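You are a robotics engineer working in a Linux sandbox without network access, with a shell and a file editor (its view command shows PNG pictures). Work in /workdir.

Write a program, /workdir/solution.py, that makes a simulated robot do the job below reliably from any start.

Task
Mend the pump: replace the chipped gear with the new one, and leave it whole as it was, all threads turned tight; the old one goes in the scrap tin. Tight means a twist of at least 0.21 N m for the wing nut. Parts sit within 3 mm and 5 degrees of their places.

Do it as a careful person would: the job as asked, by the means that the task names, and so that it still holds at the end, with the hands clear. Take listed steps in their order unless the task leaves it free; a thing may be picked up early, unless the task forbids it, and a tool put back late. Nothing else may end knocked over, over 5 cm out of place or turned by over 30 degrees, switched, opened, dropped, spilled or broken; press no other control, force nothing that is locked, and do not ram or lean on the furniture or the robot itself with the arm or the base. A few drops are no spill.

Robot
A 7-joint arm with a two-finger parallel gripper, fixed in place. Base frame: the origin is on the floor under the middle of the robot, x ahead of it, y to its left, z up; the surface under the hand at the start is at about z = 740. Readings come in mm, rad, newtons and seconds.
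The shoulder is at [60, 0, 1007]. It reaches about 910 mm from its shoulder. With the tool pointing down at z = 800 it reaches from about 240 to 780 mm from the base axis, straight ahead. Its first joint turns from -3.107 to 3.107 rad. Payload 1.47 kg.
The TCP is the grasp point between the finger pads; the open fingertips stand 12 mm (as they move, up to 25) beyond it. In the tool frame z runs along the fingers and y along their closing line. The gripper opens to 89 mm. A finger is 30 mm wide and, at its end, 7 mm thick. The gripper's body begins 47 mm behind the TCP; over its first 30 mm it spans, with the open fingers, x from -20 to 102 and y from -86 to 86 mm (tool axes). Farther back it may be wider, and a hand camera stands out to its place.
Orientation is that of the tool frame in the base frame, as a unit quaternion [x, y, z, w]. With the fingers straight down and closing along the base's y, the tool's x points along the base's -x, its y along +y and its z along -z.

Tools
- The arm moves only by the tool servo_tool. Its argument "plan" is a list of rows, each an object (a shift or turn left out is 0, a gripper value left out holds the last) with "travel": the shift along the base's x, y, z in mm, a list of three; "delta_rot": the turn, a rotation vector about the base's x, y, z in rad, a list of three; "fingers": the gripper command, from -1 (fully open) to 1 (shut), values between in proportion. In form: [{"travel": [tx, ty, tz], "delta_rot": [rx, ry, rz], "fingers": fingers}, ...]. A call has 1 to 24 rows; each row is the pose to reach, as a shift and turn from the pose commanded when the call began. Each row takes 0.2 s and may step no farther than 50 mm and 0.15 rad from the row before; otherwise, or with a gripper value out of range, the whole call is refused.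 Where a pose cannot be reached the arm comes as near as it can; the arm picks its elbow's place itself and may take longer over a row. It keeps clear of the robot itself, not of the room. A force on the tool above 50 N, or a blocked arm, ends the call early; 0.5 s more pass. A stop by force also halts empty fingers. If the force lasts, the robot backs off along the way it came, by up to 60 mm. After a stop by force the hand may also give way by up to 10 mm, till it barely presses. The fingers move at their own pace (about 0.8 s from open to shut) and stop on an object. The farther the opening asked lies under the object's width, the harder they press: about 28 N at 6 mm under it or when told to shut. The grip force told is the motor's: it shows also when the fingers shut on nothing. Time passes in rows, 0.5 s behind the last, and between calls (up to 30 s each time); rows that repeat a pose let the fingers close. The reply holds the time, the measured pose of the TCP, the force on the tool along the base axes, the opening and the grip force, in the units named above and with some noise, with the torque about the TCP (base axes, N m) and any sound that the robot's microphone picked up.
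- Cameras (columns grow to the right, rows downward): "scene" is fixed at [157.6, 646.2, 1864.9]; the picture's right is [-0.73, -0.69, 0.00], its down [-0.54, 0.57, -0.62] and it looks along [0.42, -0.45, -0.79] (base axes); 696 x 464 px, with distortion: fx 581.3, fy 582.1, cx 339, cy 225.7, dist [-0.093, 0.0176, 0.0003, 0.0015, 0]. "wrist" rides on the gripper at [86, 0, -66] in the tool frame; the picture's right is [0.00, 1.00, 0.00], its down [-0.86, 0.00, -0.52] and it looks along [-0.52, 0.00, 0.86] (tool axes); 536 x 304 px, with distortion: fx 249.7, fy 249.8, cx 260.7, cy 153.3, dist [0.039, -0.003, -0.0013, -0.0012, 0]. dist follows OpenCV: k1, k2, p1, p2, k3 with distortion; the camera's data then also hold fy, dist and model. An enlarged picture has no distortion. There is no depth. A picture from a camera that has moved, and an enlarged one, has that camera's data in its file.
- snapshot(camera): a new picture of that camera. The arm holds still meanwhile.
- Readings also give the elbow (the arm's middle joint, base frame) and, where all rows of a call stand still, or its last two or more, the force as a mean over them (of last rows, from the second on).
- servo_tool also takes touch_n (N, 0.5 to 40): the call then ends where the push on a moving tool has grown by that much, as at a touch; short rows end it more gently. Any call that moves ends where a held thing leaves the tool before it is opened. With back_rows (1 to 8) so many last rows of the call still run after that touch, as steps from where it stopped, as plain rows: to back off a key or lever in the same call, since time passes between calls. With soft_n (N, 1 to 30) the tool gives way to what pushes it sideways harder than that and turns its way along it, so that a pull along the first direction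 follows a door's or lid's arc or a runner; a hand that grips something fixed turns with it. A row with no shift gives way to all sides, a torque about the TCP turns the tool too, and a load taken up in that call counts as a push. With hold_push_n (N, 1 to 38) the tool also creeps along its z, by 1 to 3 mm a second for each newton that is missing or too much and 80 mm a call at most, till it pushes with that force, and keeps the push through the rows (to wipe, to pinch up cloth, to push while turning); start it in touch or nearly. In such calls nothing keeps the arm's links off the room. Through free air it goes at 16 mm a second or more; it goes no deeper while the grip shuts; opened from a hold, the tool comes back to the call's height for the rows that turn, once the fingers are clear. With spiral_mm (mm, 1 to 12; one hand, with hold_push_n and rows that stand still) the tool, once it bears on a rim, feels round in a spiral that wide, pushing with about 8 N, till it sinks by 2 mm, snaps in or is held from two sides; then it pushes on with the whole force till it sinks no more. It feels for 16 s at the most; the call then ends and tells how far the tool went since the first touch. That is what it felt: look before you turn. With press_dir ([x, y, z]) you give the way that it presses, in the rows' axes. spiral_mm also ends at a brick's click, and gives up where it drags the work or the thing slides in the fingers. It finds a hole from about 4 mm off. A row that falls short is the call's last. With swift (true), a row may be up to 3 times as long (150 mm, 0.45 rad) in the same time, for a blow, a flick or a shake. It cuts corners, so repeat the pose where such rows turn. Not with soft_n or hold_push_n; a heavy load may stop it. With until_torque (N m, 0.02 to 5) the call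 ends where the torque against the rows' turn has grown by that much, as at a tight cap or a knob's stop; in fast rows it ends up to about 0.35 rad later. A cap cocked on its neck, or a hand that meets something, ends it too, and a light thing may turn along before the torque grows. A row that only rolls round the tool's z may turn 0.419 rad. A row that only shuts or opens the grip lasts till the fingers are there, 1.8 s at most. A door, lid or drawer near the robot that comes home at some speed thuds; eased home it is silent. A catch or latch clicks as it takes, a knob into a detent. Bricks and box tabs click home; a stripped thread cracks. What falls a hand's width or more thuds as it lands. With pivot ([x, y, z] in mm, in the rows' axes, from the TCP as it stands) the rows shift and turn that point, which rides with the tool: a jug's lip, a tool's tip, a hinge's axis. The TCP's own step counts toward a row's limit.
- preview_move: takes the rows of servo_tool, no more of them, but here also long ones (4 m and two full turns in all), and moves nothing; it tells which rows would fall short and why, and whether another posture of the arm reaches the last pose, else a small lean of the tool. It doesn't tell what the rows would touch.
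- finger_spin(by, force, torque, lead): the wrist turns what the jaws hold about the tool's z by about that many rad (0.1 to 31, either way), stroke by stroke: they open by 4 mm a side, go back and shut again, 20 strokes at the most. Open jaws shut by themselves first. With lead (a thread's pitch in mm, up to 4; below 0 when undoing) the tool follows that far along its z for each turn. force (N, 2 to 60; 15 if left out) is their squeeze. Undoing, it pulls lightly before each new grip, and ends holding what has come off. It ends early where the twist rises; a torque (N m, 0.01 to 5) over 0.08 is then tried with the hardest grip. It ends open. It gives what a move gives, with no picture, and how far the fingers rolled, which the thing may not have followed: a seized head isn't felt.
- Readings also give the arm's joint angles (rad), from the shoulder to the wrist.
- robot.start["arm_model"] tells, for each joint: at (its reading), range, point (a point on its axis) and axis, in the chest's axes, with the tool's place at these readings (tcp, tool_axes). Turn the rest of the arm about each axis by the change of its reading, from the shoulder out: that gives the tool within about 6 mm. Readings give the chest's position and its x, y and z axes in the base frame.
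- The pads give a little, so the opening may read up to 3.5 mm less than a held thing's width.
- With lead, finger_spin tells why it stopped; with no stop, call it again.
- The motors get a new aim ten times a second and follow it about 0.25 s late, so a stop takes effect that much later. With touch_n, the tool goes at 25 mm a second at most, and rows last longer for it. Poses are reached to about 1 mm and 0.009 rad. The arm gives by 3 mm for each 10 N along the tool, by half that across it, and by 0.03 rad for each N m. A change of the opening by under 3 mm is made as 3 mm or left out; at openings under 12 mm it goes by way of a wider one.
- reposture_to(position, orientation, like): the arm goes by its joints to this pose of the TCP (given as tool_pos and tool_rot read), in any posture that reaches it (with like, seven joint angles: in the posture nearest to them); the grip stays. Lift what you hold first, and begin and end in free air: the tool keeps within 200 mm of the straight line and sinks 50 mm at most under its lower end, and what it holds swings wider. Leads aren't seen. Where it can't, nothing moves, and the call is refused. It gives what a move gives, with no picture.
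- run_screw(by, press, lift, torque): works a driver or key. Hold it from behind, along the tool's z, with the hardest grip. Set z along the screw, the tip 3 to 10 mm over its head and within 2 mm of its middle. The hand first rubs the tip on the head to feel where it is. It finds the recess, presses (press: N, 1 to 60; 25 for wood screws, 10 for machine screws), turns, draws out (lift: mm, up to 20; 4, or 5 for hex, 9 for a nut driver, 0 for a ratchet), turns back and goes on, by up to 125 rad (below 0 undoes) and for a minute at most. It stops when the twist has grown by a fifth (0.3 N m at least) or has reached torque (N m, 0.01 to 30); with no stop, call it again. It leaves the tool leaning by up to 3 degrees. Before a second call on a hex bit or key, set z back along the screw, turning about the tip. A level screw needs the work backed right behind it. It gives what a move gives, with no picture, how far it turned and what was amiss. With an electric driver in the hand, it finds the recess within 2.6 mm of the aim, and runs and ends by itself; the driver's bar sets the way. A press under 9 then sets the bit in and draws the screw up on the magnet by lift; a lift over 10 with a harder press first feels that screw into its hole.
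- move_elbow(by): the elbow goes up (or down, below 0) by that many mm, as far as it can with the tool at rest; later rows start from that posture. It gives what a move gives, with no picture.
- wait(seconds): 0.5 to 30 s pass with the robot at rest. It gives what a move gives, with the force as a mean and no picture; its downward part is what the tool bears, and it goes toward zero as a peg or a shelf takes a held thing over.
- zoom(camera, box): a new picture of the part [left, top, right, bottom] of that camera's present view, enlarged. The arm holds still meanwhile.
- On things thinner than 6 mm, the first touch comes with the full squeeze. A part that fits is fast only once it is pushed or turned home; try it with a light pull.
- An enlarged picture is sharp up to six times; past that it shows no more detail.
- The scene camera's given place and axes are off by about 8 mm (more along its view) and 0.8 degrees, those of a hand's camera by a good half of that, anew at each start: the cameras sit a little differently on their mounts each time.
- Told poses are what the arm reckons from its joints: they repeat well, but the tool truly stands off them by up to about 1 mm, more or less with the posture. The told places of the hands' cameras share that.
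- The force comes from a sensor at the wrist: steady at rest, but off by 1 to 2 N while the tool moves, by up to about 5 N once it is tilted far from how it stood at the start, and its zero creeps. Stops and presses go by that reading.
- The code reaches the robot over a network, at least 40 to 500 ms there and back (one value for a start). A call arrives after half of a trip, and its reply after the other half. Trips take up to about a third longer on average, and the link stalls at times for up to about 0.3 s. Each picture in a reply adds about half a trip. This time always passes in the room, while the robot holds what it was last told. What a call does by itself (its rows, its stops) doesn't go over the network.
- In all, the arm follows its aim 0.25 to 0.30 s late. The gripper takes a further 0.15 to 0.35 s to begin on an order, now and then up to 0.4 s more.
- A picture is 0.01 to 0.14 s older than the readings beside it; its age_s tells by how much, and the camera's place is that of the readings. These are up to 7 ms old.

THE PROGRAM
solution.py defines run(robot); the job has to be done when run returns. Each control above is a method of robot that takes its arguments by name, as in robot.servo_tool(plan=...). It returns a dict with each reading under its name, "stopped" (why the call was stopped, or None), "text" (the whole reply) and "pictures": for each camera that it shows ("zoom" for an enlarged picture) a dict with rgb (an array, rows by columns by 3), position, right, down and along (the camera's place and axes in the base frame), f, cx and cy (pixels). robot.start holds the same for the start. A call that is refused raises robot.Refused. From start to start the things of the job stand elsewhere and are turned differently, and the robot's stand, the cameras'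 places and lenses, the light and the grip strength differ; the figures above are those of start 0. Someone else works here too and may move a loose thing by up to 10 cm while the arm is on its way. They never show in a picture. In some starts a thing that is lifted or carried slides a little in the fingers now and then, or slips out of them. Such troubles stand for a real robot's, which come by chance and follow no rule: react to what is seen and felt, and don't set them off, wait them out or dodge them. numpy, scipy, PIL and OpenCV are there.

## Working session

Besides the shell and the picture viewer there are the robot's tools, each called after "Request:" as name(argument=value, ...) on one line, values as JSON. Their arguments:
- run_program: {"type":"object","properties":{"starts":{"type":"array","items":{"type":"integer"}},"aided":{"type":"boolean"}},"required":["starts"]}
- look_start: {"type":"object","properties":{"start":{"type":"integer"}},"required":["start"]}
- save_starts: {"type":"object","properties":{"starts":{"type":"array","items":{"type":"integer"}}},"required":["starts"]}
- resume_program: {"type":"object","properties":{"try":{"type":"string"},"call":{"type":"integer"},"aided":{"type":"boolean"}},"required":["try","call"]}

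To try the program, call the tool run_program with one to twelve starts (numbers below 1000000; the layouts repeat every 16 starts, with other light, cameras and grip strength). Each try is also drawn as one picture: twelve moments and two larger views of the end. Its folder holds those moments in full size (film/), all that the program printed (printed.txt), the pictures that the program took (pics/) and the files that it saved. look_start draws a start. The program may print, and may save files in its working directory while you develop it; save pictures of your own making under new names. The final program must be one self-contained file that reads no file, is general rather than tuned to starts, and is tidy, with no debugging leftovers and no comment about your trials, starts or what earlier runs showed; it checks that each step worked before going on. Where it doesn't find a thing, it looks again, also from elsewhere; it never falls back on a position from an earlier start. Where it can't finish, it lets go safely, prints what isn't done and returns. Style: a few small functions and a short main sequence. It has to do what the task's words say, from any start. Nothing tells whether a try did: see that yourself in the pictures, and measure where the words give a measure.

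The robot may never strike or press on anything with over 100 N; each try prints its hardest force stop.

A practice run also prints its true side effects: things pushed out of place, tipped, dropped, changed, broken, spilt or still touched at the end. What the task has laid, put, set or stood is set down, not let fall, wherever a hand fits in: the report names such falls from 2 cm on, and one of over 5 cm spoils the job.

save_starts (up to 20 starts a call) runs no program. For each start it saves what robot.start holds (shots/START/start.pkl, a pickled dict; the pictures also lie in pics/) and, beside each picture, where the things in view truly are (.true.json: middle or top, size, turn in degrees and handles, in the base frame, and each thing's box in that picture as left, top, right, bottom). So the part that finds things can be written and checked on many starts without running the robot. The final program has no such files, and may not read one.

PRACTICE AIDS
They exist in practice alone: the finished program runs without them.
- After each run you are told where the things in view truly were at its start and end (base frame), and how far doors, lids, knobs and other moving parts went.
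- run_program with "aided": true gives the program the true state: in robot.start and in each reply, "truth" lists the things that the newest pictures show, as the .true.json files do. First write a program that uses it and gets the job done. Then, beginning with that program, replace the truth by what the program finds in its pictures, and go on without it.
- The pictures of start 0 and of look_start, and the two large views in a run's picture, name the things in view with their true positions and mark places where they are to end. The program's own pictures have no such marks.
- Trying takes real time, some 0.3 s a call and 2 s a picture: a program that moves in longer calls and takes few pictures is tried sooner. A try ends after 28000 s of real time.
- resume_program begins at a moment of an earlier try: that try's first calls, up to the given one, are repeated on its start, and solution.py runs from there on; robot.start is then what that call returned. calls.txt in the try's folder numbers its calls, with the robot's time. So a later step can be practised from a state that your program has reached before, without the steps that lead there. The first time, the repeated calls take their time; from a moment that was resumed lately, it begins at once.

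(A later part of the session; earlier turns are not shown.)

```bash
cd /workdir; grep -n -E "!!|=====" runs/030_start118/log.txt | cut -c1-150; n=$(grep -n "the arm stopped" runs/030_start118/log.txt | head -1 | cut -d: -f1); sed -n "$((n-25)),$((n+60))p" runs/030_start118/log.txt | cut -c1-230 | sed 's/ j .*//'
```

```text
2:===== calibrate
40:===== survey
86:===== take_off shaft cap
112:===== take_off pulley
139:===== take_off wing nut
197:!! Setback: the wing nut slipped out of the fingers.
264:!! Setback: the arm stopped: stopped in row 5: the held thing left the tool; the commanded pose is now the measured one.
289:!! Setback: the arm stopped: stopped in row 5: the held thing left the tool; the commanded pose is now the measured one.
311:!! Setback: the arm stopped: stopped in row 8: the held thing left the tool; the commanded pose is now the measured one.
354:===== take_off wing nut
420:===== take_off cover
449:===== scrap chipped gear
494:===== put_on new gear
516:!! Setback: the new gear has moved.
575:===== put_on cover
612:===== put_on wing nut
690:===== put_on wing nut
769:===== put_on pulley
791:!! Setback: the pulley slipped out of the fingers.
827:!! Setback: the pulley slipped out of the fingers.
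889:!! Setback: the pulley has moved.
953:===== put_on shaft cap
1000:===== free_hand
1004:!! The pump is mended.
#160   308.4; p: [681.9, 280.5, 964.2]; F: [0.5, -0.1, 0.5]; T: [0.01, 0.07, 0.0]; gap: 88.9; gf: 0.0 yaw -141 lean 0
#161 zoom d066
    REFINE1 0.23 wing nut at [687.1 283.8 817.3] yaw 122.4 tilt 5.5
    RECOG 0.64 wing nut [687. 283. 806.] [(0.64, 0), (0.29, 43), (0.22, 6), (0.2, 90)] 0.9s wing nut at [685.1 282.  818.2] yaw 124.4 tilt 0.0
    REFINE1 0.17 wing nut at [685.2 281.7 827.5] yaw -93.1 tilt 176.6
#162   313.2; p: [684.6, 230.6, 906.3]; F: [0.2, 0.0, 0.4]; T: [0.0, 0.03, 0.01]; gap: 88.9; gf: 0.0 yaw -51 lean 0
#163 zoom d067
    REFINE1f 0.46 pump at [684.5 230.3 783.2] yaw 90.0 tilt 0.0
    PUMP pump at [684.5 230.3 783.2] yaw 90.0 tilt 0.0 [0.5 1.6 5.8] gear 0.0
#164   316.9; p: [680.5, 280.4, 967.9]; F: [0.4, -0.3, 0.3]; T: [0.04, 0.05, 0.0]; gap: 88.9; gf: 0.0 yaw -141 lean 0
#165 zoom d068
    REFINE1 0.63 wing nut at [685.  281.8 818.1] yaw 124.4 tilt 0.0
    RECOG 0.63 wing nut [685. 282. 809.] [(0.63, 0), (0.27, 46), (0.25, 88), (0.25, 5)] 0.9s wing nut at [685.  281.8 818.1] yaw 124.4 tilt 0.0
    REFINE1 0.16 wing nut at [685.  281.4 827.1] yaw -120.8 tilt 176.4
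    GRIP proper w 3.2 tip [-0. -0. 11.] line [-0.  1.  0.] lean 0 0.0s
#166   323.1; p: [685.2, 281.1, 913.8]; F: [0.3, -0.1, 0.4]; T: [0.01, 0.05, 0.01]; gap: 19.2; gf: 0.0 yaw -236 lean 0
#167   324.9; p: [685.2, 282.2, 879.6]; F: [0.2, -0.1, 0.4]; T: [0.02, 0.02, 0.0]; gap: 19.2; gf: 0.2 yaw -236 lean 0
#168 zoom d069
    REFINE2 0.58 wing nut at [685.  282.3 819.1] yaw 124.8 tilt 0.0
    RECOG 0.62 wing nut [685. 282. 809.] [(0.62, 0), (0.49, 177), (0.42, 178), (0.39, 176)] 0.8s wing nut at [684.5 283.  817.9] yaw 124.8 tilt 0.0
    REFINE1 0.17 wing nut at [684.6 283.3 825.7] yaw -46.8 tilt 177.3
#169   328.0; p: [685.3, 282.9, 870.4]; F: [0.2, -0.1, 0.4]; T: [0.01, 0.03, 0.0]; gap: 19.2; gf: 0.0 yaw -235 lean 0
#170  {'touch_n': 5} 330.0; p: [685.1, 281.8, 846.3]; F: [0.3, -0.1, 0.3]; T: [0.01, 0.04, 0.0]; gap: 19.2; gf: 0.1 yaw -235 lean 0
#171   331.5; p: [685.2, 281.8, 846.2]; F: [0.6, 0.2, 0.5]; T: [0.0, 0.02, 0.01]; gap: 3.1; gf: 26.0 yaw -235 lean 0
#172   333.1; p: [684.8, 281.8, 845.8]; F: [0.1, -1.1, 1.7]; T: [0.02, 0.06, -0.03]; gap: 0.0; gf: 21.9; stopped in row 5: the held thing left the tool; the commanded pose is now the measured one yaw -129 lean 0
!! Setback: the arm stopped: stopped in row 5: the held thing left the tool; the commanded pose is now the measured one.
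#173   335.0; p: [684.8, 281.9, 886.0]; F: [0.4, -0.2, 0.4]; T: [0.02, 0.06, 0.01]; gap: 16.1; gf: 0.0 yaw -129 lean 0
#174   340.8; p: [684.8, 230.4, 906.2]; F: [0.5, -0.3, 0.1]; T: [0.03, 0.08, 0.0]; gap: 16.1; gf: 0.1 yaw -308 lean 0
#175   342.7; p: [684.9, 230.3, 906.3]; F: [0.5, -0.2, 0.2]; T: [0.03, 0.08, 0.0]; gap: 88.4; gf: 0.2 yaw -308 lean 0
#176 zoom d070
    REFINE1f 0.48 pump at [684.8 230.1 783.2] yaw 90.2 tilt 0.0
    PUMP pump at [684.8 230.1 783.2] yaw 90.2 tilt 0.0 [0.5 1.6 5.8] gear 0.0
#177   348.5; p: [681.1, 264.0, 948.3]; F: [0.4, -0.3, 0.1]; T: [0.04, 0.06, 0.0]; gap: 88.4; gf: 0.1 yaw -486 lean 0
#178   351.7; p: [680.2, 280.4, 969.6]; F: [0.3, -0.3, 0.4]; T: [0.04, 0.03, 0.0]; gap: 88.9; gf: 0.1 yaw -38 lean 0
#179 zoom d071
    REFINE1 0.57 wing nut at [685.1 282.2 817.5] yaw 125.5 tilt 0.0
    RECOG 0.57 wing nut [685. 282. 810.] [(0.57, 0), (0.42, 178), (0.29, 88), (0.24, 46)] 1.0s wing nut at [685.1 282.2 817.5] yaw 125.5 tilt 0.0
    REFINE1 0.14 wing nut at [685.3 282.3 827.3] yaw 133.0 tilt 178.7
    GRIP proper w 3.2 tip [ 0.  0. 11.] line [ 0. -1.  0.] lean 0 0.0s
#180   356.0; p: [685.1, 282.1, 913.8]; F: [0.4, -0.2, 0.3]; T: [0.02, 0.06, 0.0]; gap: 18.7; gf: 0.0 yaw -54 lean 0
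#181   357.1; p: [684.8, 281.9, 878.2]; F: [0.4, 0.1, -0.2]; T: [0.01, 0.06, -0.01]; gap: 18.7; gf: 0.0 yaw -54 lean 0
#182 zoom d072
    REFINE2 0.56 wing nut at [685.5 282.  818.8] yaw 125.2 tilt 0.0
    RECOG 0.61 wing nut [685. 282. 808.] [(0.61, 0), (0.49, 177), (0.4, 178), (0.28, 0)] 1.0s wing nut at [685.7 281.7 818.3] yaw 125.3 tilt 0.0
    REFINE1 0.24 wing nut at [686.3 280.8 824.9] yaw -40.3 tilt 176.2
#183   359.7; p: [684.8, 282.1, 870.5]; F: [0.6, -0.2, 0.7]; T: [0.02, 0.08, 0.0]; gap: 18.7; gf: 0.1 yaw -55 lean 0
#184  {'touch_n': 5} 361.6; p: [685.5, 282.4, 846.4]; F: [0.5, -0.2, 0.4]; T: [0.02, 0.06, 0.0]; gap: 18.7; gf: 0.1 yaw -55 lean 0
#185   363.0; p: [685.1, 282.2, 846.5]; F: [-1.1, -1.0, 0.6]; T: [-0.01, 0.09, 0.01]; gap: 3.1; gf: 25.8 yaw -55 lean 0
#186   367.6; p: [685.2, 282.0, 846.0]; F: [-1.5, -0.9, 0.3]; T: [-0.02, 0.08, 0.01]; gap: 3.1; gf: 25.5 yaw -235 lean 0
#187   369.3; p: [685.3, 282.6, 846.5]; F: [-0.5, -0.4, 1.5]; T: [-0.02, 0.07, -0.01]; gap: 0.0; gf: 22.3; stopped in row 5: the held thing left the tool; the commanded pose is now the measured one yaw -129 lean 0
!! Setback: the arm stopped: stopped in row 5: the held thing left the tool; the commanded pose is now the measured one.
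#188   372.0; p: [685.2, 282.3, 885.2]; F: [0.6, 0.1, 0.3]; T: [-0.02, 0.08, 0.0]; gap: 16.1; gf: 0.0 yaw -129 lean 0
#189   376.4; p: [684.4, 229.9, 905.9]; F: [0.5, -0.2, 0.3]; T: [0.03, 0.07, 0.0]; gap: 88.9; gf: 0.0 yaw -180 lean 0
#190 zoom d073
    REFINE1f 0.50 pump at [684.8 230.3 783.2] yaw 90.2 tilt 0.0
    PUMP pump at [684.8 230.3 783.2] yaw 90.2 tilt 0.0 [0.5 1.6 5.8] gear 0.0
#191   380.4; p: [680.5, 280.2, 968.2]; F: [0.6, -0.1, 0.4]; T: [0.01, 0.09, 0.01]; gap: 88.9; gf: 0.0 yaw -270 lean 0
#192 zoom d074
    REFINE1 0.64 wing nut at [684.6 282.3 818.9] yaw 125.3 tilt 0.0
    RECOG 0.64 wing nut [686. 282. 810.] [(0.64, 0), (0.43, 178), (0.23, 47), (0.21, 44)] 1.0s wing nut at [684.6 282.3 818.9] yaw 125.3 tilt 0.0
    REFINE1 0.19 wing nut at [685.  282.5 827.3] yaw 71.3 tilt 175.9
    GRIP proper w 3.2 tip [-0.  0. 11.] line [-0.  1.  0.] lean 0 0.0s
#193   385.2; p: [684.8, 282.0, 914.9]; F: [0.4, -0.2, 0.3]; T: [0.03, 0.05, 0.0]; gap: 19.2; gf: 0.1 yaw -235 lean 0
#194   386.3; p: [684.7, 282.6, 879.0]; F: [0.5, 0.1, -0.3]; T: [-0.03, 0.07, 0.01]; gap: 19.2; gf: 0.1 yaw -235 lean 0
#195 zoom d075
    REFINE2 0.64 wing nut at [684.3 283.4 817.9] yaw 125.2 tilt 0.0
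    RECOG 0.64 wing nut [685. 282. 810.] [(0.64, 0), (0.49, 176), (0.42, 178), (0.4, 176)] 0.9s wing nut at [684.5 283.2 818.3] yaw 125.2 tilt 0.0
    REFINE1 0.19 wing nut at [684.4 283.8 825.6] yaw -50.4 tilt 177.0
#196   388.9; p: [684.5, 283.2, 869.1]; F: [0.6, -0.2, 0.7]; T: [0.02, 0.08, 0.0]; gap: 19.2; gf: 0.0 yaw -235 lean 0
#197  {'touch_n': 5} 390.8; p: [684.7, 282.9, 844.9]; F: [0.6, -0.3, 0.5]; T: [0.03, 0.09, 0.0]; gap: 19.2; gf: 0.0 yaw -235 lean 0
#198   392.4; p: [684.6, 282.8, 845.0]; F: [0.1, -0.6, 0.7]; T: [0.03, 0.11, 0.01]; gap: 3.1; gf: 25.4 yaw -235 lean 0
#199   394.8; p: [685.2, 283.3, 845.9]; F: [0.8, -0.1, 0.8]; T: [0.0, 0.13, 0.01]; gap: 0.0; gf: 21.3; stopped in row 8: the held thing left the tool; the commanded pose is now the measured one yaw -72 lean 0
!! Setback: the arm stopped: stopped in row 8: the held thing left the tool; the commanded pose is now the measured one.
#200   397.6; p: [685.0, 283.9, 883.7]; F: [0.6, -0.2, 0.5]; T: [0.02, 0.09, 0.0]; gap: 16.1; gf: 0.0 yaw -72 lean 0
    OFF 2.3 [-0.3  0.6 -2.2]
#201   402.4; p: [685.3, 230.5, 906.0]; F: [0.7, -0.2, 0.5]; T: [0.03, 0.09, 0.01]; gap: 88.9; gf: 0.1 yaw 0 lean 0
#202 zoom d076
    REFINE1f 0.45 pump at [692.3 233.6 783.2] yaw 85.4 tilt 0.0
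    RECOG 0.45 pump [685. 230. 752.] [(0.45, 0), (0.45, 0), (0.39, 0), (0.08, 0)] 0.5s pump at [692.4 233.6 783.1] yaw 85.3 tilt 0.0
    PUMP pump at [692.3 233.6 783.2] yaw 85.4 tilt 0.0 [0.5 1.6 5.8] gear 0.0
#203   406.6; p: [679.9, 281.7, 967.6]; F: [0.7, -0.1, 0.0]; T: [0.02, 0.1, 0.0]; gap: 88.9; gf: 0.1 yaw -95 lean 0
#204 zoom d077
    REFINE1 0.08 wing nut at [684.3 286.7 815.6] yaw 143.7 tilt 0.0
    RECOG 0.65 wing nut [684. 283. 809.] [(0.65, 0), (0.5, 178), (0.3, 47), (0.26, 45)] 1.0s wing nut at [697.  285.6 819.5] yaw 108.6 tilt 0.0
    REFINE1 0.21 wing nut at [695.6 285.1 828.2] yaw 30.9 tilt 177.4
    GRIP proper w 3.2 tip [ 0.  0. 11.] line [ 0. -1.  0.] lean 0 0.0s
```

```bash
cd /workdir; grep -l "arm stopped" runs/0[12]*/printed.txt runs/03*/printed.txt | while read f; do echo $f $(grep -c "arm stopped" $f) $(grep "arm stopped" $f | head -1 | cut -c1-110); done; sed -n 186,200p runs/030_start118/log.txt | cut -c1-230 | sed 's/ j .*//'; sed -n 311,354p runs/030_start118/log.txt | grep -v -E "zoom|REFINE|RECOG" | cut -c1-200 | sed 's/ j .*//'
```

```text
runs/020_start72/printed.txt 1 Setback: the arm stopped: stopped in row 13: the held thing left the tool; the commanded pose is now the measu
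runs/024_start101/printed.txt 2 Setback: the arm stopped: out of reach.
runs/024_start102/printed.txt 2 raise Setback(f"the arm stopped: {trouble}")
runs/025_start107/printed.txt 5 Setback: the arm stopped: out of reach.
runs/025_start108/printed.txt 2 Setback: the arm stopped: out of reach.
runs/026_start105/printed.txt 2 Setback: the arm stopped: stopped in row 1: the held thing left the tool; the commanded pose is now the measur
runs/026_start108/printed.txt 2 Setback: the arm stopped: stopped in row 5: the held thing left the tool; the commanded pose is now the measur
runs/026_start109/printed.txt 1 Setback: the arm stopped: stopped in row 1: the held thing left the tool; the commanded pose is now the measur
runs/027_start104/printed.txt 1 Setback: the arm stopped: stopped in row 1: the held thing left the tool; the commanded pose is now the measur
runs/027_start109/printed.txt 2 Setback: the arm stopped: stopped in row 1: the held thing left the tool; the commanded pose is now the measur
runs/030_start118/printed.txt 3 Setback: the arm stopped: stopped in row 5: the held thing left the tool; the commanded pose is now the measur
#128   254.7; p: [684.9, 282.5, 843.9]; F: [-2.2, 1.2, 0.3]; T: [0.07, 0.17, 0.02]; gap: 3.1; gf: 24.7 yaw -56 lean 0
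#129   259.5; p: [685.1, 281.9, 844.6]; F: [0.9, -0.1, 0.3]; T: [0.06, 0.05, 0.0]; gap: 3.1; gf: 25.6 yaw 124 lean 0
#130   261.9; p: [684.8, 282.3, 845.1]; F: [-1.8, 0.8, 0.5]; T: [-0.02, 0.03, 0.01]; gap: 3.1; gf: 25.7 yaw -416 lean 0
#131   263.0; p: [684.9, 282.3, 845.1]; F: [-0.8, 1.8, -3.1]; T: [0.08, 0.08, 0.03]; gap: 3.1; gf: 25.0 yaw -56 lean 0
    OFF 2.6 [-0.3  0.5 -2.5]
#132   263.9; p: [684.9, 282.3, 845.1]; F: [-2.2, 1.2, 0.3]; T: [0.06, 0.13, 0.02]; gap: 3.1; gf: 25.4 yaw -56 lean 0
#133   268.4; p: [684.8, 282.1, 844.8]; F: [0.4, -0.3, 0.4]; T: [0.06, 0.06, 0.0]; gap: 3.1; gf: 25.5 yaw 124 lean 0
#134   270.9; p: [685.1, 282.0, 844.9]; F: [0.5, -0.2, 0.4]; T: [0.02, 0.08, 0.01]; gap: 3.1; gf: 25.5 yaw -56 lean 0
#135   272.0; p: [684.8, 282.3, 848.4]; F: [0.4, -0.4, 0.0]; T: [0.05, 0.06, 0.0]; gap: 3.1; gf: 25.7 yaw -56 lean 0
#136   273.0; p: [684.9, 282.3, 845.2]; F: [0.4, -0.3, 0.8]; T: [0.04, 0.07, 0.01]; gap: 3.1; gf: 25.6 yaw -56 lean 0
#137  {'touch_n': 12} 274.5; p: [685.3, 282.2, 864.8]; F: [0.6, -0.1, 0.2]; T: [0.02, 0.09, 0.01]; gap: 0.0; gf: 22.7; stopped in row 4: the held thing left the tool; the commanded pose is now the measured one yaw -56 lean 0
!! Setback: the wing nut slipped out of the fingers.
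#138   276.5; p: [685.0, 282.8, 905.1]; F: [0.6, -0.4, 0.1]; T: [0.07, 0.07, 0.01]; gap: 16.1; gf: 0.1 yaw -56 lean 0
#139   280.4; p: [615.8, 273.1, 1007.1]; F: [0.5, 0.0, 0.3]; T: [0.0, 0.07, 0.01]; gap: 88.9; gf: 0.0 yaw 7 lean 0
#140 zoom d046
!! Setback: the arm stopped: stopped in row 8: the held thing left the tool; the commanded pose is now the measured one.
#200   397.6; p: [685.0, 283.9, 883.7]; F: [0.6, -0.2, 0.5]; T: [0.02, 0.09, 0.0]; gap: 16.1; gf: 0.0 yaw -72 lean 0
    OFF 2.3 [-0.3  0.6 -2.2]
#201   402.4; p: [685.3, 230.5, 906.0]; F: [0.7, -0.2, 0.5]; T: [0.03, 0.09, 0.01]; gap: 88.9; gf: 0.1 yaw 0 lean 0
    PUMP pump at [692.3 233.6 783.2] yaw 85.4 tilt 0.0 [0.5 1.6 5.8] gear 0.0
#203   406.6; p: [679.9, 281.7, 967.6]; F: [0.7, -0.1, 0.0]; T: [0.02, 0.1, 0.0]; gap: 88.9; gf: 0.1 yaw -95 lean 0
    GRIP proper w 3.2 tip [ 0.  0. 11.] line [ 0. -1.  0.] lean 0 0.0s
#205   411.3; p: [696.5, 285.5, 915.5]; F: [0.6, -0.1, 0.3]; T: [0.01, 0.09, 0.0]; gap: 18.7; gf: 0.1 yaw -71 lean 0
#206   413.0; p: [697.7, 286.0, 882.6]; F: [0.7, 0.0, 0.5]; T: [-0.01, 0.11, 0.0]; gap: 18.7; gf: 0.1 yaw -71 lean 0
    OFF 1.9 [0.7 0.4 1.8]
#208   415.8; p: [697.0, 284.5, 868.0]; F: [0.6, -0.3, 0.3]; T: [0.05, 0.09, 0.0]; gap: 18.7; gf: 0.1 yaw -71 lean 0
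#209  {'touch_n': 5} 418.5; p: [697.1, 284.1, 843.7]; F: [0.5, -0.2, 0.2]; T: [0.02, 0.07, -0.01]; gap: 18.7; gf: 0.1 yaw -71 lean 0
#210   419.9; p: [697.2, 283.9, 843.9]; F: [0.3, -0.2, 0.4]; T: [0.02, 0.03, 0.01]; gap: 3.1; gf: 25.5 yaw -71 lean 0
#211   424.5; p: [697.2, 284.3, 843.8]; F: [0.8, -0.6, 0.3]; T: [0.07, 0.1, 0.01]; gap: 3.1; gf: 25.7 yaw -251 lean 0
#212   426.9; p: [696.8, 285.7, 844.2]; F: [0.3, 3.2, 0.4]; T: [0.13, 0.08, 0.01]; gap: 3.1; gf: 24.8 yaw -77 lean 0
#213   427.8; p: [696.4, 285.5, 844.2]; F: [-0.1, 2.6, 0.4]; T: [0.12, 0.09, 0.0]; gap: 3.1; gf: 25.2 yaw -56 lean 0
#214   428.9; p: [696.5, 285.7, 845.2]; F: [-0.9, 2.1, -0.4]; T: [0.12, 0.11, 0.0]; gap: 3.1; gf: 24.9 yaw -56 lean 0
    OFF 2.0 [-0.5  1.2 -1.6]
#215   429.9; p: [696.4, 285.6, 844.1]; F: [-1.3, 1.9, 0.8]; T: [0.09, 0.16, 0.0]; gap: 3.1; gf: 25.3 yaw -56 lean 0
#216   434.3; p: [696.9, 284.4, 844.0]; F: [0.9, 0.3, 0.6]; T: [0.06, 0.04, 0.0]; gap: 3.1; gf: 25.4 yaw 124 lean 0
#217   436.6; p: [696.8, 285.3, 844.1]; F: [-0.8, 1.9, 0.6]; T: [0.11, 0.1, 0.0]; gap: 3.1; gf: 25.4 yaw -416 lean 0
#218   437.7; p: [696.9, 285.1, 846.3]; F: [-0.6, 2.0, -0.8]; T: [0.08, 0.13, 0.0]; gap: 3.1; gf: 24.9 yaw -56 lean 0
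#219   438.7; p: [696.8, 285.3, 844.8]; F: [-1.6, 1.8, 0.9]; T: [0.11, 0.15, 0.0]; gap: 3.1; gf: 25.2 yaw -56 lean 0
#220  {'touch_n': 12} 440.2; p: [697.0, 284.4, 864.3]; F: [0.6, -0.2, 0.5]; T: [0.03, 0.08, 0.0]; gap: 3.1; gf: 25.6 yaw -56 lean 0
#221   442.0; p: [697.2, 284.7, 888.5]; F: [0.5, -0.5, 0.4]; T: [0.07, 0.06, 0.01]; gap: 3.1; gf: 25.2 yaw -56 lean 0
    INHAND [-0.3  0.3 34.9] pitch 0.0 wing nut at [697.6 284.6 862.6] yaw 123.1 tilt 0.1
    SPOT [534. 408. 747.] 0.0s
#223   444.9; p: [534.3, 408.3, 826.8]; F: [0.6, -0.3, 0.8]; T: [0.05, 0.08, 0.0]; gap: 3.1; gf: 25.4 yaw -94 lean 0
#224   446.6; p: [534.0, 408.6, 800.1]; F: [0.5, -0.3, 0.4]; T: [0.05, 0.06, 0.01]; gap: 3.1; gf: 25.9 yaw -94 lean 0
#225  {'touch_n': 3} 449.6; p: [534.5, 409.1, 774.0]; F: [0.5, -0.4, 1.1]; T: [0.07, 0.07, 0.01]; gap: 3.1; gf: 25.7; stopped in row 11: touch; online yaw -94 lean 0
#226   451.6; p: [534.3, 408.8, 809.7]; F: [0.6, -0.2, 0.2]; T: [0.03, 0.08, 0.0]; gap: 18.7; gf: 0.1 yaw -94 lean 0
===== take_off wing nut
```

```bash
cd /workdir; n=$(grep -n "doesn't hold" runs/030_start127/log.txt | head -1 | cut -d: -f1); sed -n "$((n-22)),$((n+75))p" runs/030_start127/log.txt | grep -v -E "zoom" | cut -c1-230 | sed 's/ j .*//'; for s in 118 122 123 124 125 126 127 128 129 130 131 132; do echo -n "$s: "; awk '/===== put_on wing nut/,/===== put_on pulley/' runs/030_start$s/log.txt | grep -B1 -E "gap: (19|20)\.[0-9]; gf: 0" | grep -E "gf: 2" | grep -o -E "T: \[[^]]*\]" | awk '{printf "%s ", $NF}'; echo; done
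```

```text
#460   995.0; p: [504.4, 439.1, 848.4]; F: [1.0, 0.5, 0.5]; T: [-0.07, 0.16, 0.0]; gap: 37.2; gf: 0.0 yaw -89 lean 0
#461   996.0; p: [504.3, 439.0, 812.7]; F: [0.7, 0.4, 0.0]; T: [-0.06, 0.13, 0.01]; gap: 37.2; gf: 0.0 yaw -89 lean 0
    REFINE2f 0.64 shaft cap at [504.4 438.4 759. ] yaw 91.0 tilt 0.0
#463   997.4; p: [504.7, 438.1, 802.7]; F: [0.7, 0.3, 0.5]; T: [-0.04, 0.12, 0.0]; gap: 37.2; gf: 0.0 yaw -89 lean 0
#464  {'touch_n': 5} 999.2; p: [504.1, 438.6, 778.6]; F: [1.1, 0.4, 0.2]; T: [-0.05, 0.17, 0.01]; gap: 37.2; gf: 0.1 yaw -89 lean 0
#465   1000.5; p: [504.1, 438.6, 778.8]; F: [0.8, 0.4, 0.4]; T: [-0.05, 0.12, 0.01]; gap: 21.6; gf: 27.6 yaw -89 lean 0
#466  {'touch_n': 30} 1001.6; p: [503.9, 438.6, 787.0]; F: [1.3, 0.2, 0.0]; T: [-0.01, 0.21, 0.01]; gap: 21.6; gf: 27.8 yaw -89 lean 0
#467   1002.6; p: [504.1, 439.0, 812.4]; F: [0.8, 0.6, 0.3]; T: [-0.08, 0.12, 0.0]; gap: 21.6; gf: 28.0 yaw -89 lean 0
    INHAND [-0.3  0.2 28. ] pitch 0.0 shaft cap at [504.3 438.8 792.4] yaw 91.9 tilt 0.2
#469   1005.4; p: [585.6, 297.2, 894.9]; F: [0.9, 0.5, 0.2]; T: [-0.06, 0.15, 0.0]; gap: 21.6; gf: 28.1 yaw -92 lean 0
    INHAND [ 0.1 -0.2 24.3] pitch 0.0 shaft cap at [585.4 297.3 878.6] yaw 88.6 tilt 0.0
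#471   1006.5; p: [586.2, 297.4, 886.3]; F: [0.8, 0.0, 0.5]; T: [0.01, 0.12, 0.01]; gap: 21.6; gf: 27.9 yaw -90 lean 0
#472  {'touch_n': 4} 1008.3; p: [586.8, 297.0, 873.9]; F: [0.8, -0.3, 0.5]; T: [-0.03, 0.16, 0.01]; gap: 21.6; gf: 27.9; stopped in row 6: touch; online yaw -91 lean 0
#473  {'touch_n': 4} 1009.5; p: [586.8, 297.3, 873.8]; F: [0.7, -0.2, 1.0]; T: [-0.06, 0.19, 0.0]; gap: 21.6; gf: 27.9; stopped in row 3: touch; online yaw -91 lean 0
#474  {'touch_n': 10} 1011.7; p: [587.0, 297.0, 867.8]; F: [0.2, -0.4, 1.3]; T: [-0.06, 0.15, 0.0]; gap: 21.6; gf: 28.0; stopped in row 7: touch; online yaw -91 lean 0
#475  {'touch_n': 15} 1013.8; p: [586.8, 296.9, 867.7]; F: [0.1, -0.6, 1.6]; T: [-0.04, 0.15, 0.0]; gap: 21.6; gf: 28.1; stopped in row 7: touch; online yaw -91 lean 0
#476  {'touch_n': 20} 1016.1; p: [587.0, 297.0, 867.8]; F: [0.2, -0.5, 1.5]; T: [-0.05, 0.15, 0.0]; gap: 21.6; gf: 27.7; stopped in row 7: touch; online yaw -91 lean 0
#477   1017.2; p: [586.1, 297.0, 869.8]; F: [0.8, 0.0, 0.0]; T: [-0.07, 0.13, 0.01]; gap: 21.6; gf: 27.6 yaw -91 lean 0
#478   1018.1; p: [586.1, 296.8, 867.6]; F: [0.7, -0.8, 1.6]; T: [-0.02, 0.17, 0.01]; gap: 21.6; gf: 27.7 yaw -91 lean 0
!! Setback: the cap doesn't hold.
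    SPOT [423. 219. 748.] 0.0s
#479   1021.0; p: [424.0, 218.8, 818.8]; F: [0.8, 0.4, 0.4]; T: [-0.04, 0.12, 0.02]; gap: 21.6; gf: 28.1 yaw -150 lean 0
#480   1022.0; p: [423.3, 219.3, 790.7]; F: [0.9, 0.3, 0.2]; T: [-0.04, 0.14, 0.01]; gap: 21.6; gf: 27.7 yaw -150 lean 0
#481  {'touch_n': 3} 1024.9; p: [423.6, 219.3, 765.7]; F: [0.8, 0.1, 0.7]; T: [-0.01, 0.15, 0.01]; gap: 21.6; gf: 28.2; stopped in row 11: touch; online yaw -150 lean 0
#482   1026.7; p: [423.1, 218.5, 800.7]; F: [0.7, 0.4, 0.0]; T: [-0.05, 0.12, 0.0]; gap: 37.6; gf: 0.1 yaw -150 lean 0
#483   1032.0; p: [585.7, 279.3, 906.8]; F: [0.8, 0.3, 0.2]; T: [-0.04, 0.12, 0.01]; gap: 88.7; gf: 0.0 yaw -52 lean 0
    REFINE1f 0.45 pump at [586.  279.3 783.7] yaw 89.8 tilt 0.0
    RECOG 0.45 pump [586. 279. 752.] [(0.45, 0), (0.45, 0), (0.2, 0), (0.17, 0)] 0.4s pump at [586.  279.3 783.7] yaw 89.8 tilt 0.0
    PUMP pump at [586.  279.3 783.7] yaw 89.8 tilt 0.0 [1.9 3.2 7.6] gear 17.5
#485   1036.0; p: [423.4, 220.4, 898.7]; F: [0.7, 0.2, 0.5]; T: [-0.02, 0.12, 0.0]; gap: 88.7; gf: 0.1 yaw -142 lean 0
    REFINE1f 0.77 shaft cap at [424.4 220.2 749.4] yaw 29.9 tilt 0.0
    GRIP proper w 21.6 tip [0. 0. 3.] line [-0. -1.  0.] lean 0 0.1s
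#487   1039.3; p: [424.6, 220.1, 837.6]; F: [1.0, 0.1, 0.1]; T: [-0.01, 0.15, 0.0]; gap: 37.2; gf: 0.0 yaw -150 lean 0
#488   1040.1; p: [424.4, 219.7, 803.1]; F: [1.0, 0.2, 0.1]; T: [-0.03, 0.16, 0.01]; gap: 37.2; gf: 0.1 yaw -150 lean 0
    REFINE2f 0.66 shaft cap at [424.6 219.9 749.4] yaw 29.9 tilt 0.0
#490   1041.6; p: [423.9, 219.8, 792.7]; F: [1.0, -0.1, 0.3]; T: [0.01, 0.15, 0.01]; gap: 37.2; gf: 0.0 yaw -150 lean 0
#491  {'touch_n': 5} 1043.5; p: [424.6, 219.9, 769.0]; F: [0.8, 0.3, 0.1]; T: [-0.05, 0.13, 0.0]; gap: 37.2; gf: 0.0 yaw -150 lean 0
#492   1045.0; p: [424.6, 219.8, 769.0]; F: [1.1, 0.1, 0.0]; T: [-0.01, 0.17, 0.0]; gap: 21.9; gf: 27.9 yaw -150 lean 0
#493  {'touch_n': 30} 1046.0; p: [424.7, 219.7, 777.4]; F: [0.5, 0.4, 0.0]; T: [-0.06, 0.09, 0.0]; gap: 21.9; gf: 28.2 yaw -150 lean 0
#494   1046.9; p: [424.6, 220.1, 802.1]; F: [1.2, 0.0, -0.1]; T: [0.01, 0.19, -0.01]; gap: 21.9; gf: 27.5 yaw -150 lean 0
    INHAND [-0.9  0.  29.3] pitch 0.0 shaft cap at [423.8 219.6 780.8] yaw 28.9 tilt 0.0
#496   1049.7; p: [586.7, 298.0, 895.4]; F: [1.1, 0.2, 0.8]; T: [-0.04, 0.18, 0.01]; gap: 21.9; gf: 27.8 yaw -143 lean 0
    INHAND [-1.2  0.1 29.4] pitch 0.0 shaft cap at [585.8 297.3 874. ] yaw 36.5 tilt 0.2
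#498   1050.9; p: [586.4, 297.8, 890.8]; F: [0.8, 0.1, -0.1]; T: [-0.01, 0.14, 0.0]; gap: 21.9; gf: 28.3 yaw -144 lean 0
#499  {'touch_n': 4} 1052.7; p: [587.0, 298.0, 879.6]; F: [0.3, -0.1, 0.5]; T: [-0.05, 0.12, 0.0]; gap: 21.9; gf: 27.3; stopped in row 6: touch; online yaw -144 lean 0
#500  {'touch_n': 4} 1053.8; p: [587.4, 298.1, 879.6]; F: [0.3, 0.0, 0.7]; T: [-0.06, 0.13, 0.01]; gap: 21.9; gf: 27.5; stopped in row 3: touch; online yaw -144 lean 0
#501  {'touch_n': 10} 1056.4; p: [587.0, 297.8, 871.8]; F: [0.6, 0.3, 0.7]; T: [-0.08, 0.13, 0.01]; gap: 21.9; gf: 27.9; heard: snap; stopped in row 7: touch; online yaw -144 lean 0
#502  {'touch_n': 15} 1058.3; p: [587.2, 297.9, 871.8]; F: [0.5, 0.3, 0.9]; T: [-0.07, 0.15, 0.01]; gap: 21.9; gf: 27.8; stopped in row 6: touch; online yaw -144 lean 0
#503  {'touch_n': 20} 1060.5; p: [587.2, 297.8, 871.7]; F: [0.2, 0.0, 1.2]; T: [-0.04, 0.15, 0.0]; gap: 21.9; gf: 27.2; stopped in row 7: touch; online yaw -144 lean 0
#504   1061.5; p: [586.8, 297.6, 871.8]; F: [1.3, 0.5, -6.0]; T: [-0.01, 0.06, 0.01]; gap: 21.9; gf: 27.8 yaw -144 lean 0
    OFF 2.9 [-0.2 -0.5 -2.9]
#505   1062.4; p: [587.2, 297.8, 871.8]; F: [0.6, 0.2, -2.0]; T: [-0.06, 0.16, 0.0]; gap: 21.9; gf: 28.0 yaw -144 lean 0
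#506  {'touch_n': 12} 1064.1; p: [587.3, 297.9, 871.7]; F: [0.3, 0.1, 0.0]; T: [-0.05, 0.18, 0.01]; gap: 21.9; gf: 27.6; stopped in row 4: touch; online yaw -144 lean 0
#507   1066.0; p: [586.9, 297.6, 907.7]; F: [0.9, -0.2, 0.4]; T: [0.03, 0.15, 0.0]; gap: 37.6; gf: 0.1 yaw -144 lean 0
#508   1070.4; p: [585.7, 279.2, 910.1]; F: [1.0, 0.4, 0.5]; T: [-0.06, 0.17, 0.0]; gap: 88.7; gf: 0.0 yaw -52 lean 0
    REFINE1f 0.46 pump at [586.2 279.4 783.7] yaw 89.6 tilt 0.0
    PUMP pump at [586.2 279.4 783.7] yaw 89.6 tilt 0.0 [1.9 3.2 7.6] gear 17.5
#510   1074.0; p: [586.1, 297.2, 1000.6]; F: [1.1, 0.5, 0.4]; T: [-0.09, 0.17, 0.0]; gap: 88.7; gf: 0.1 yaw -142 lean 0
    REFINE1f 0.83 shaft cap at [586.7 297.2 850.7] yaw 89.6 tilt 0.0
===== free_hand
#512   1076.4; p: [586.5, 297.2, 1039.8]; F: [0.8, 0.1, 0.1]; T: [-0.02, 0.13, 0.0]; gap: 88.7; gf: 0.1 yaw -142 lean 0
#513   1078.2; p: [586.6, 297.1, 1119.8]; F: [0.8, 0.1, 0.3]; T: [-0.02, 0.13, 0.0]; gap: 88.7; gf: 0.0 yaw -142 lean 0
!! The pump is mended.
118: 0.31] 0.38] 
122: 0.33] 0.36] 
123: 0.37] 0.32] 
124: 0.35] 0.31] 
125: 0.32] 0.35] 
126: 0.41] 0.4] 
127: 0.35] 0.41] 
128: 0.45] 0.32] 
129: 
130: 0.35] 0.31] 
131: 0.42] 0.35] 
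132: 
```

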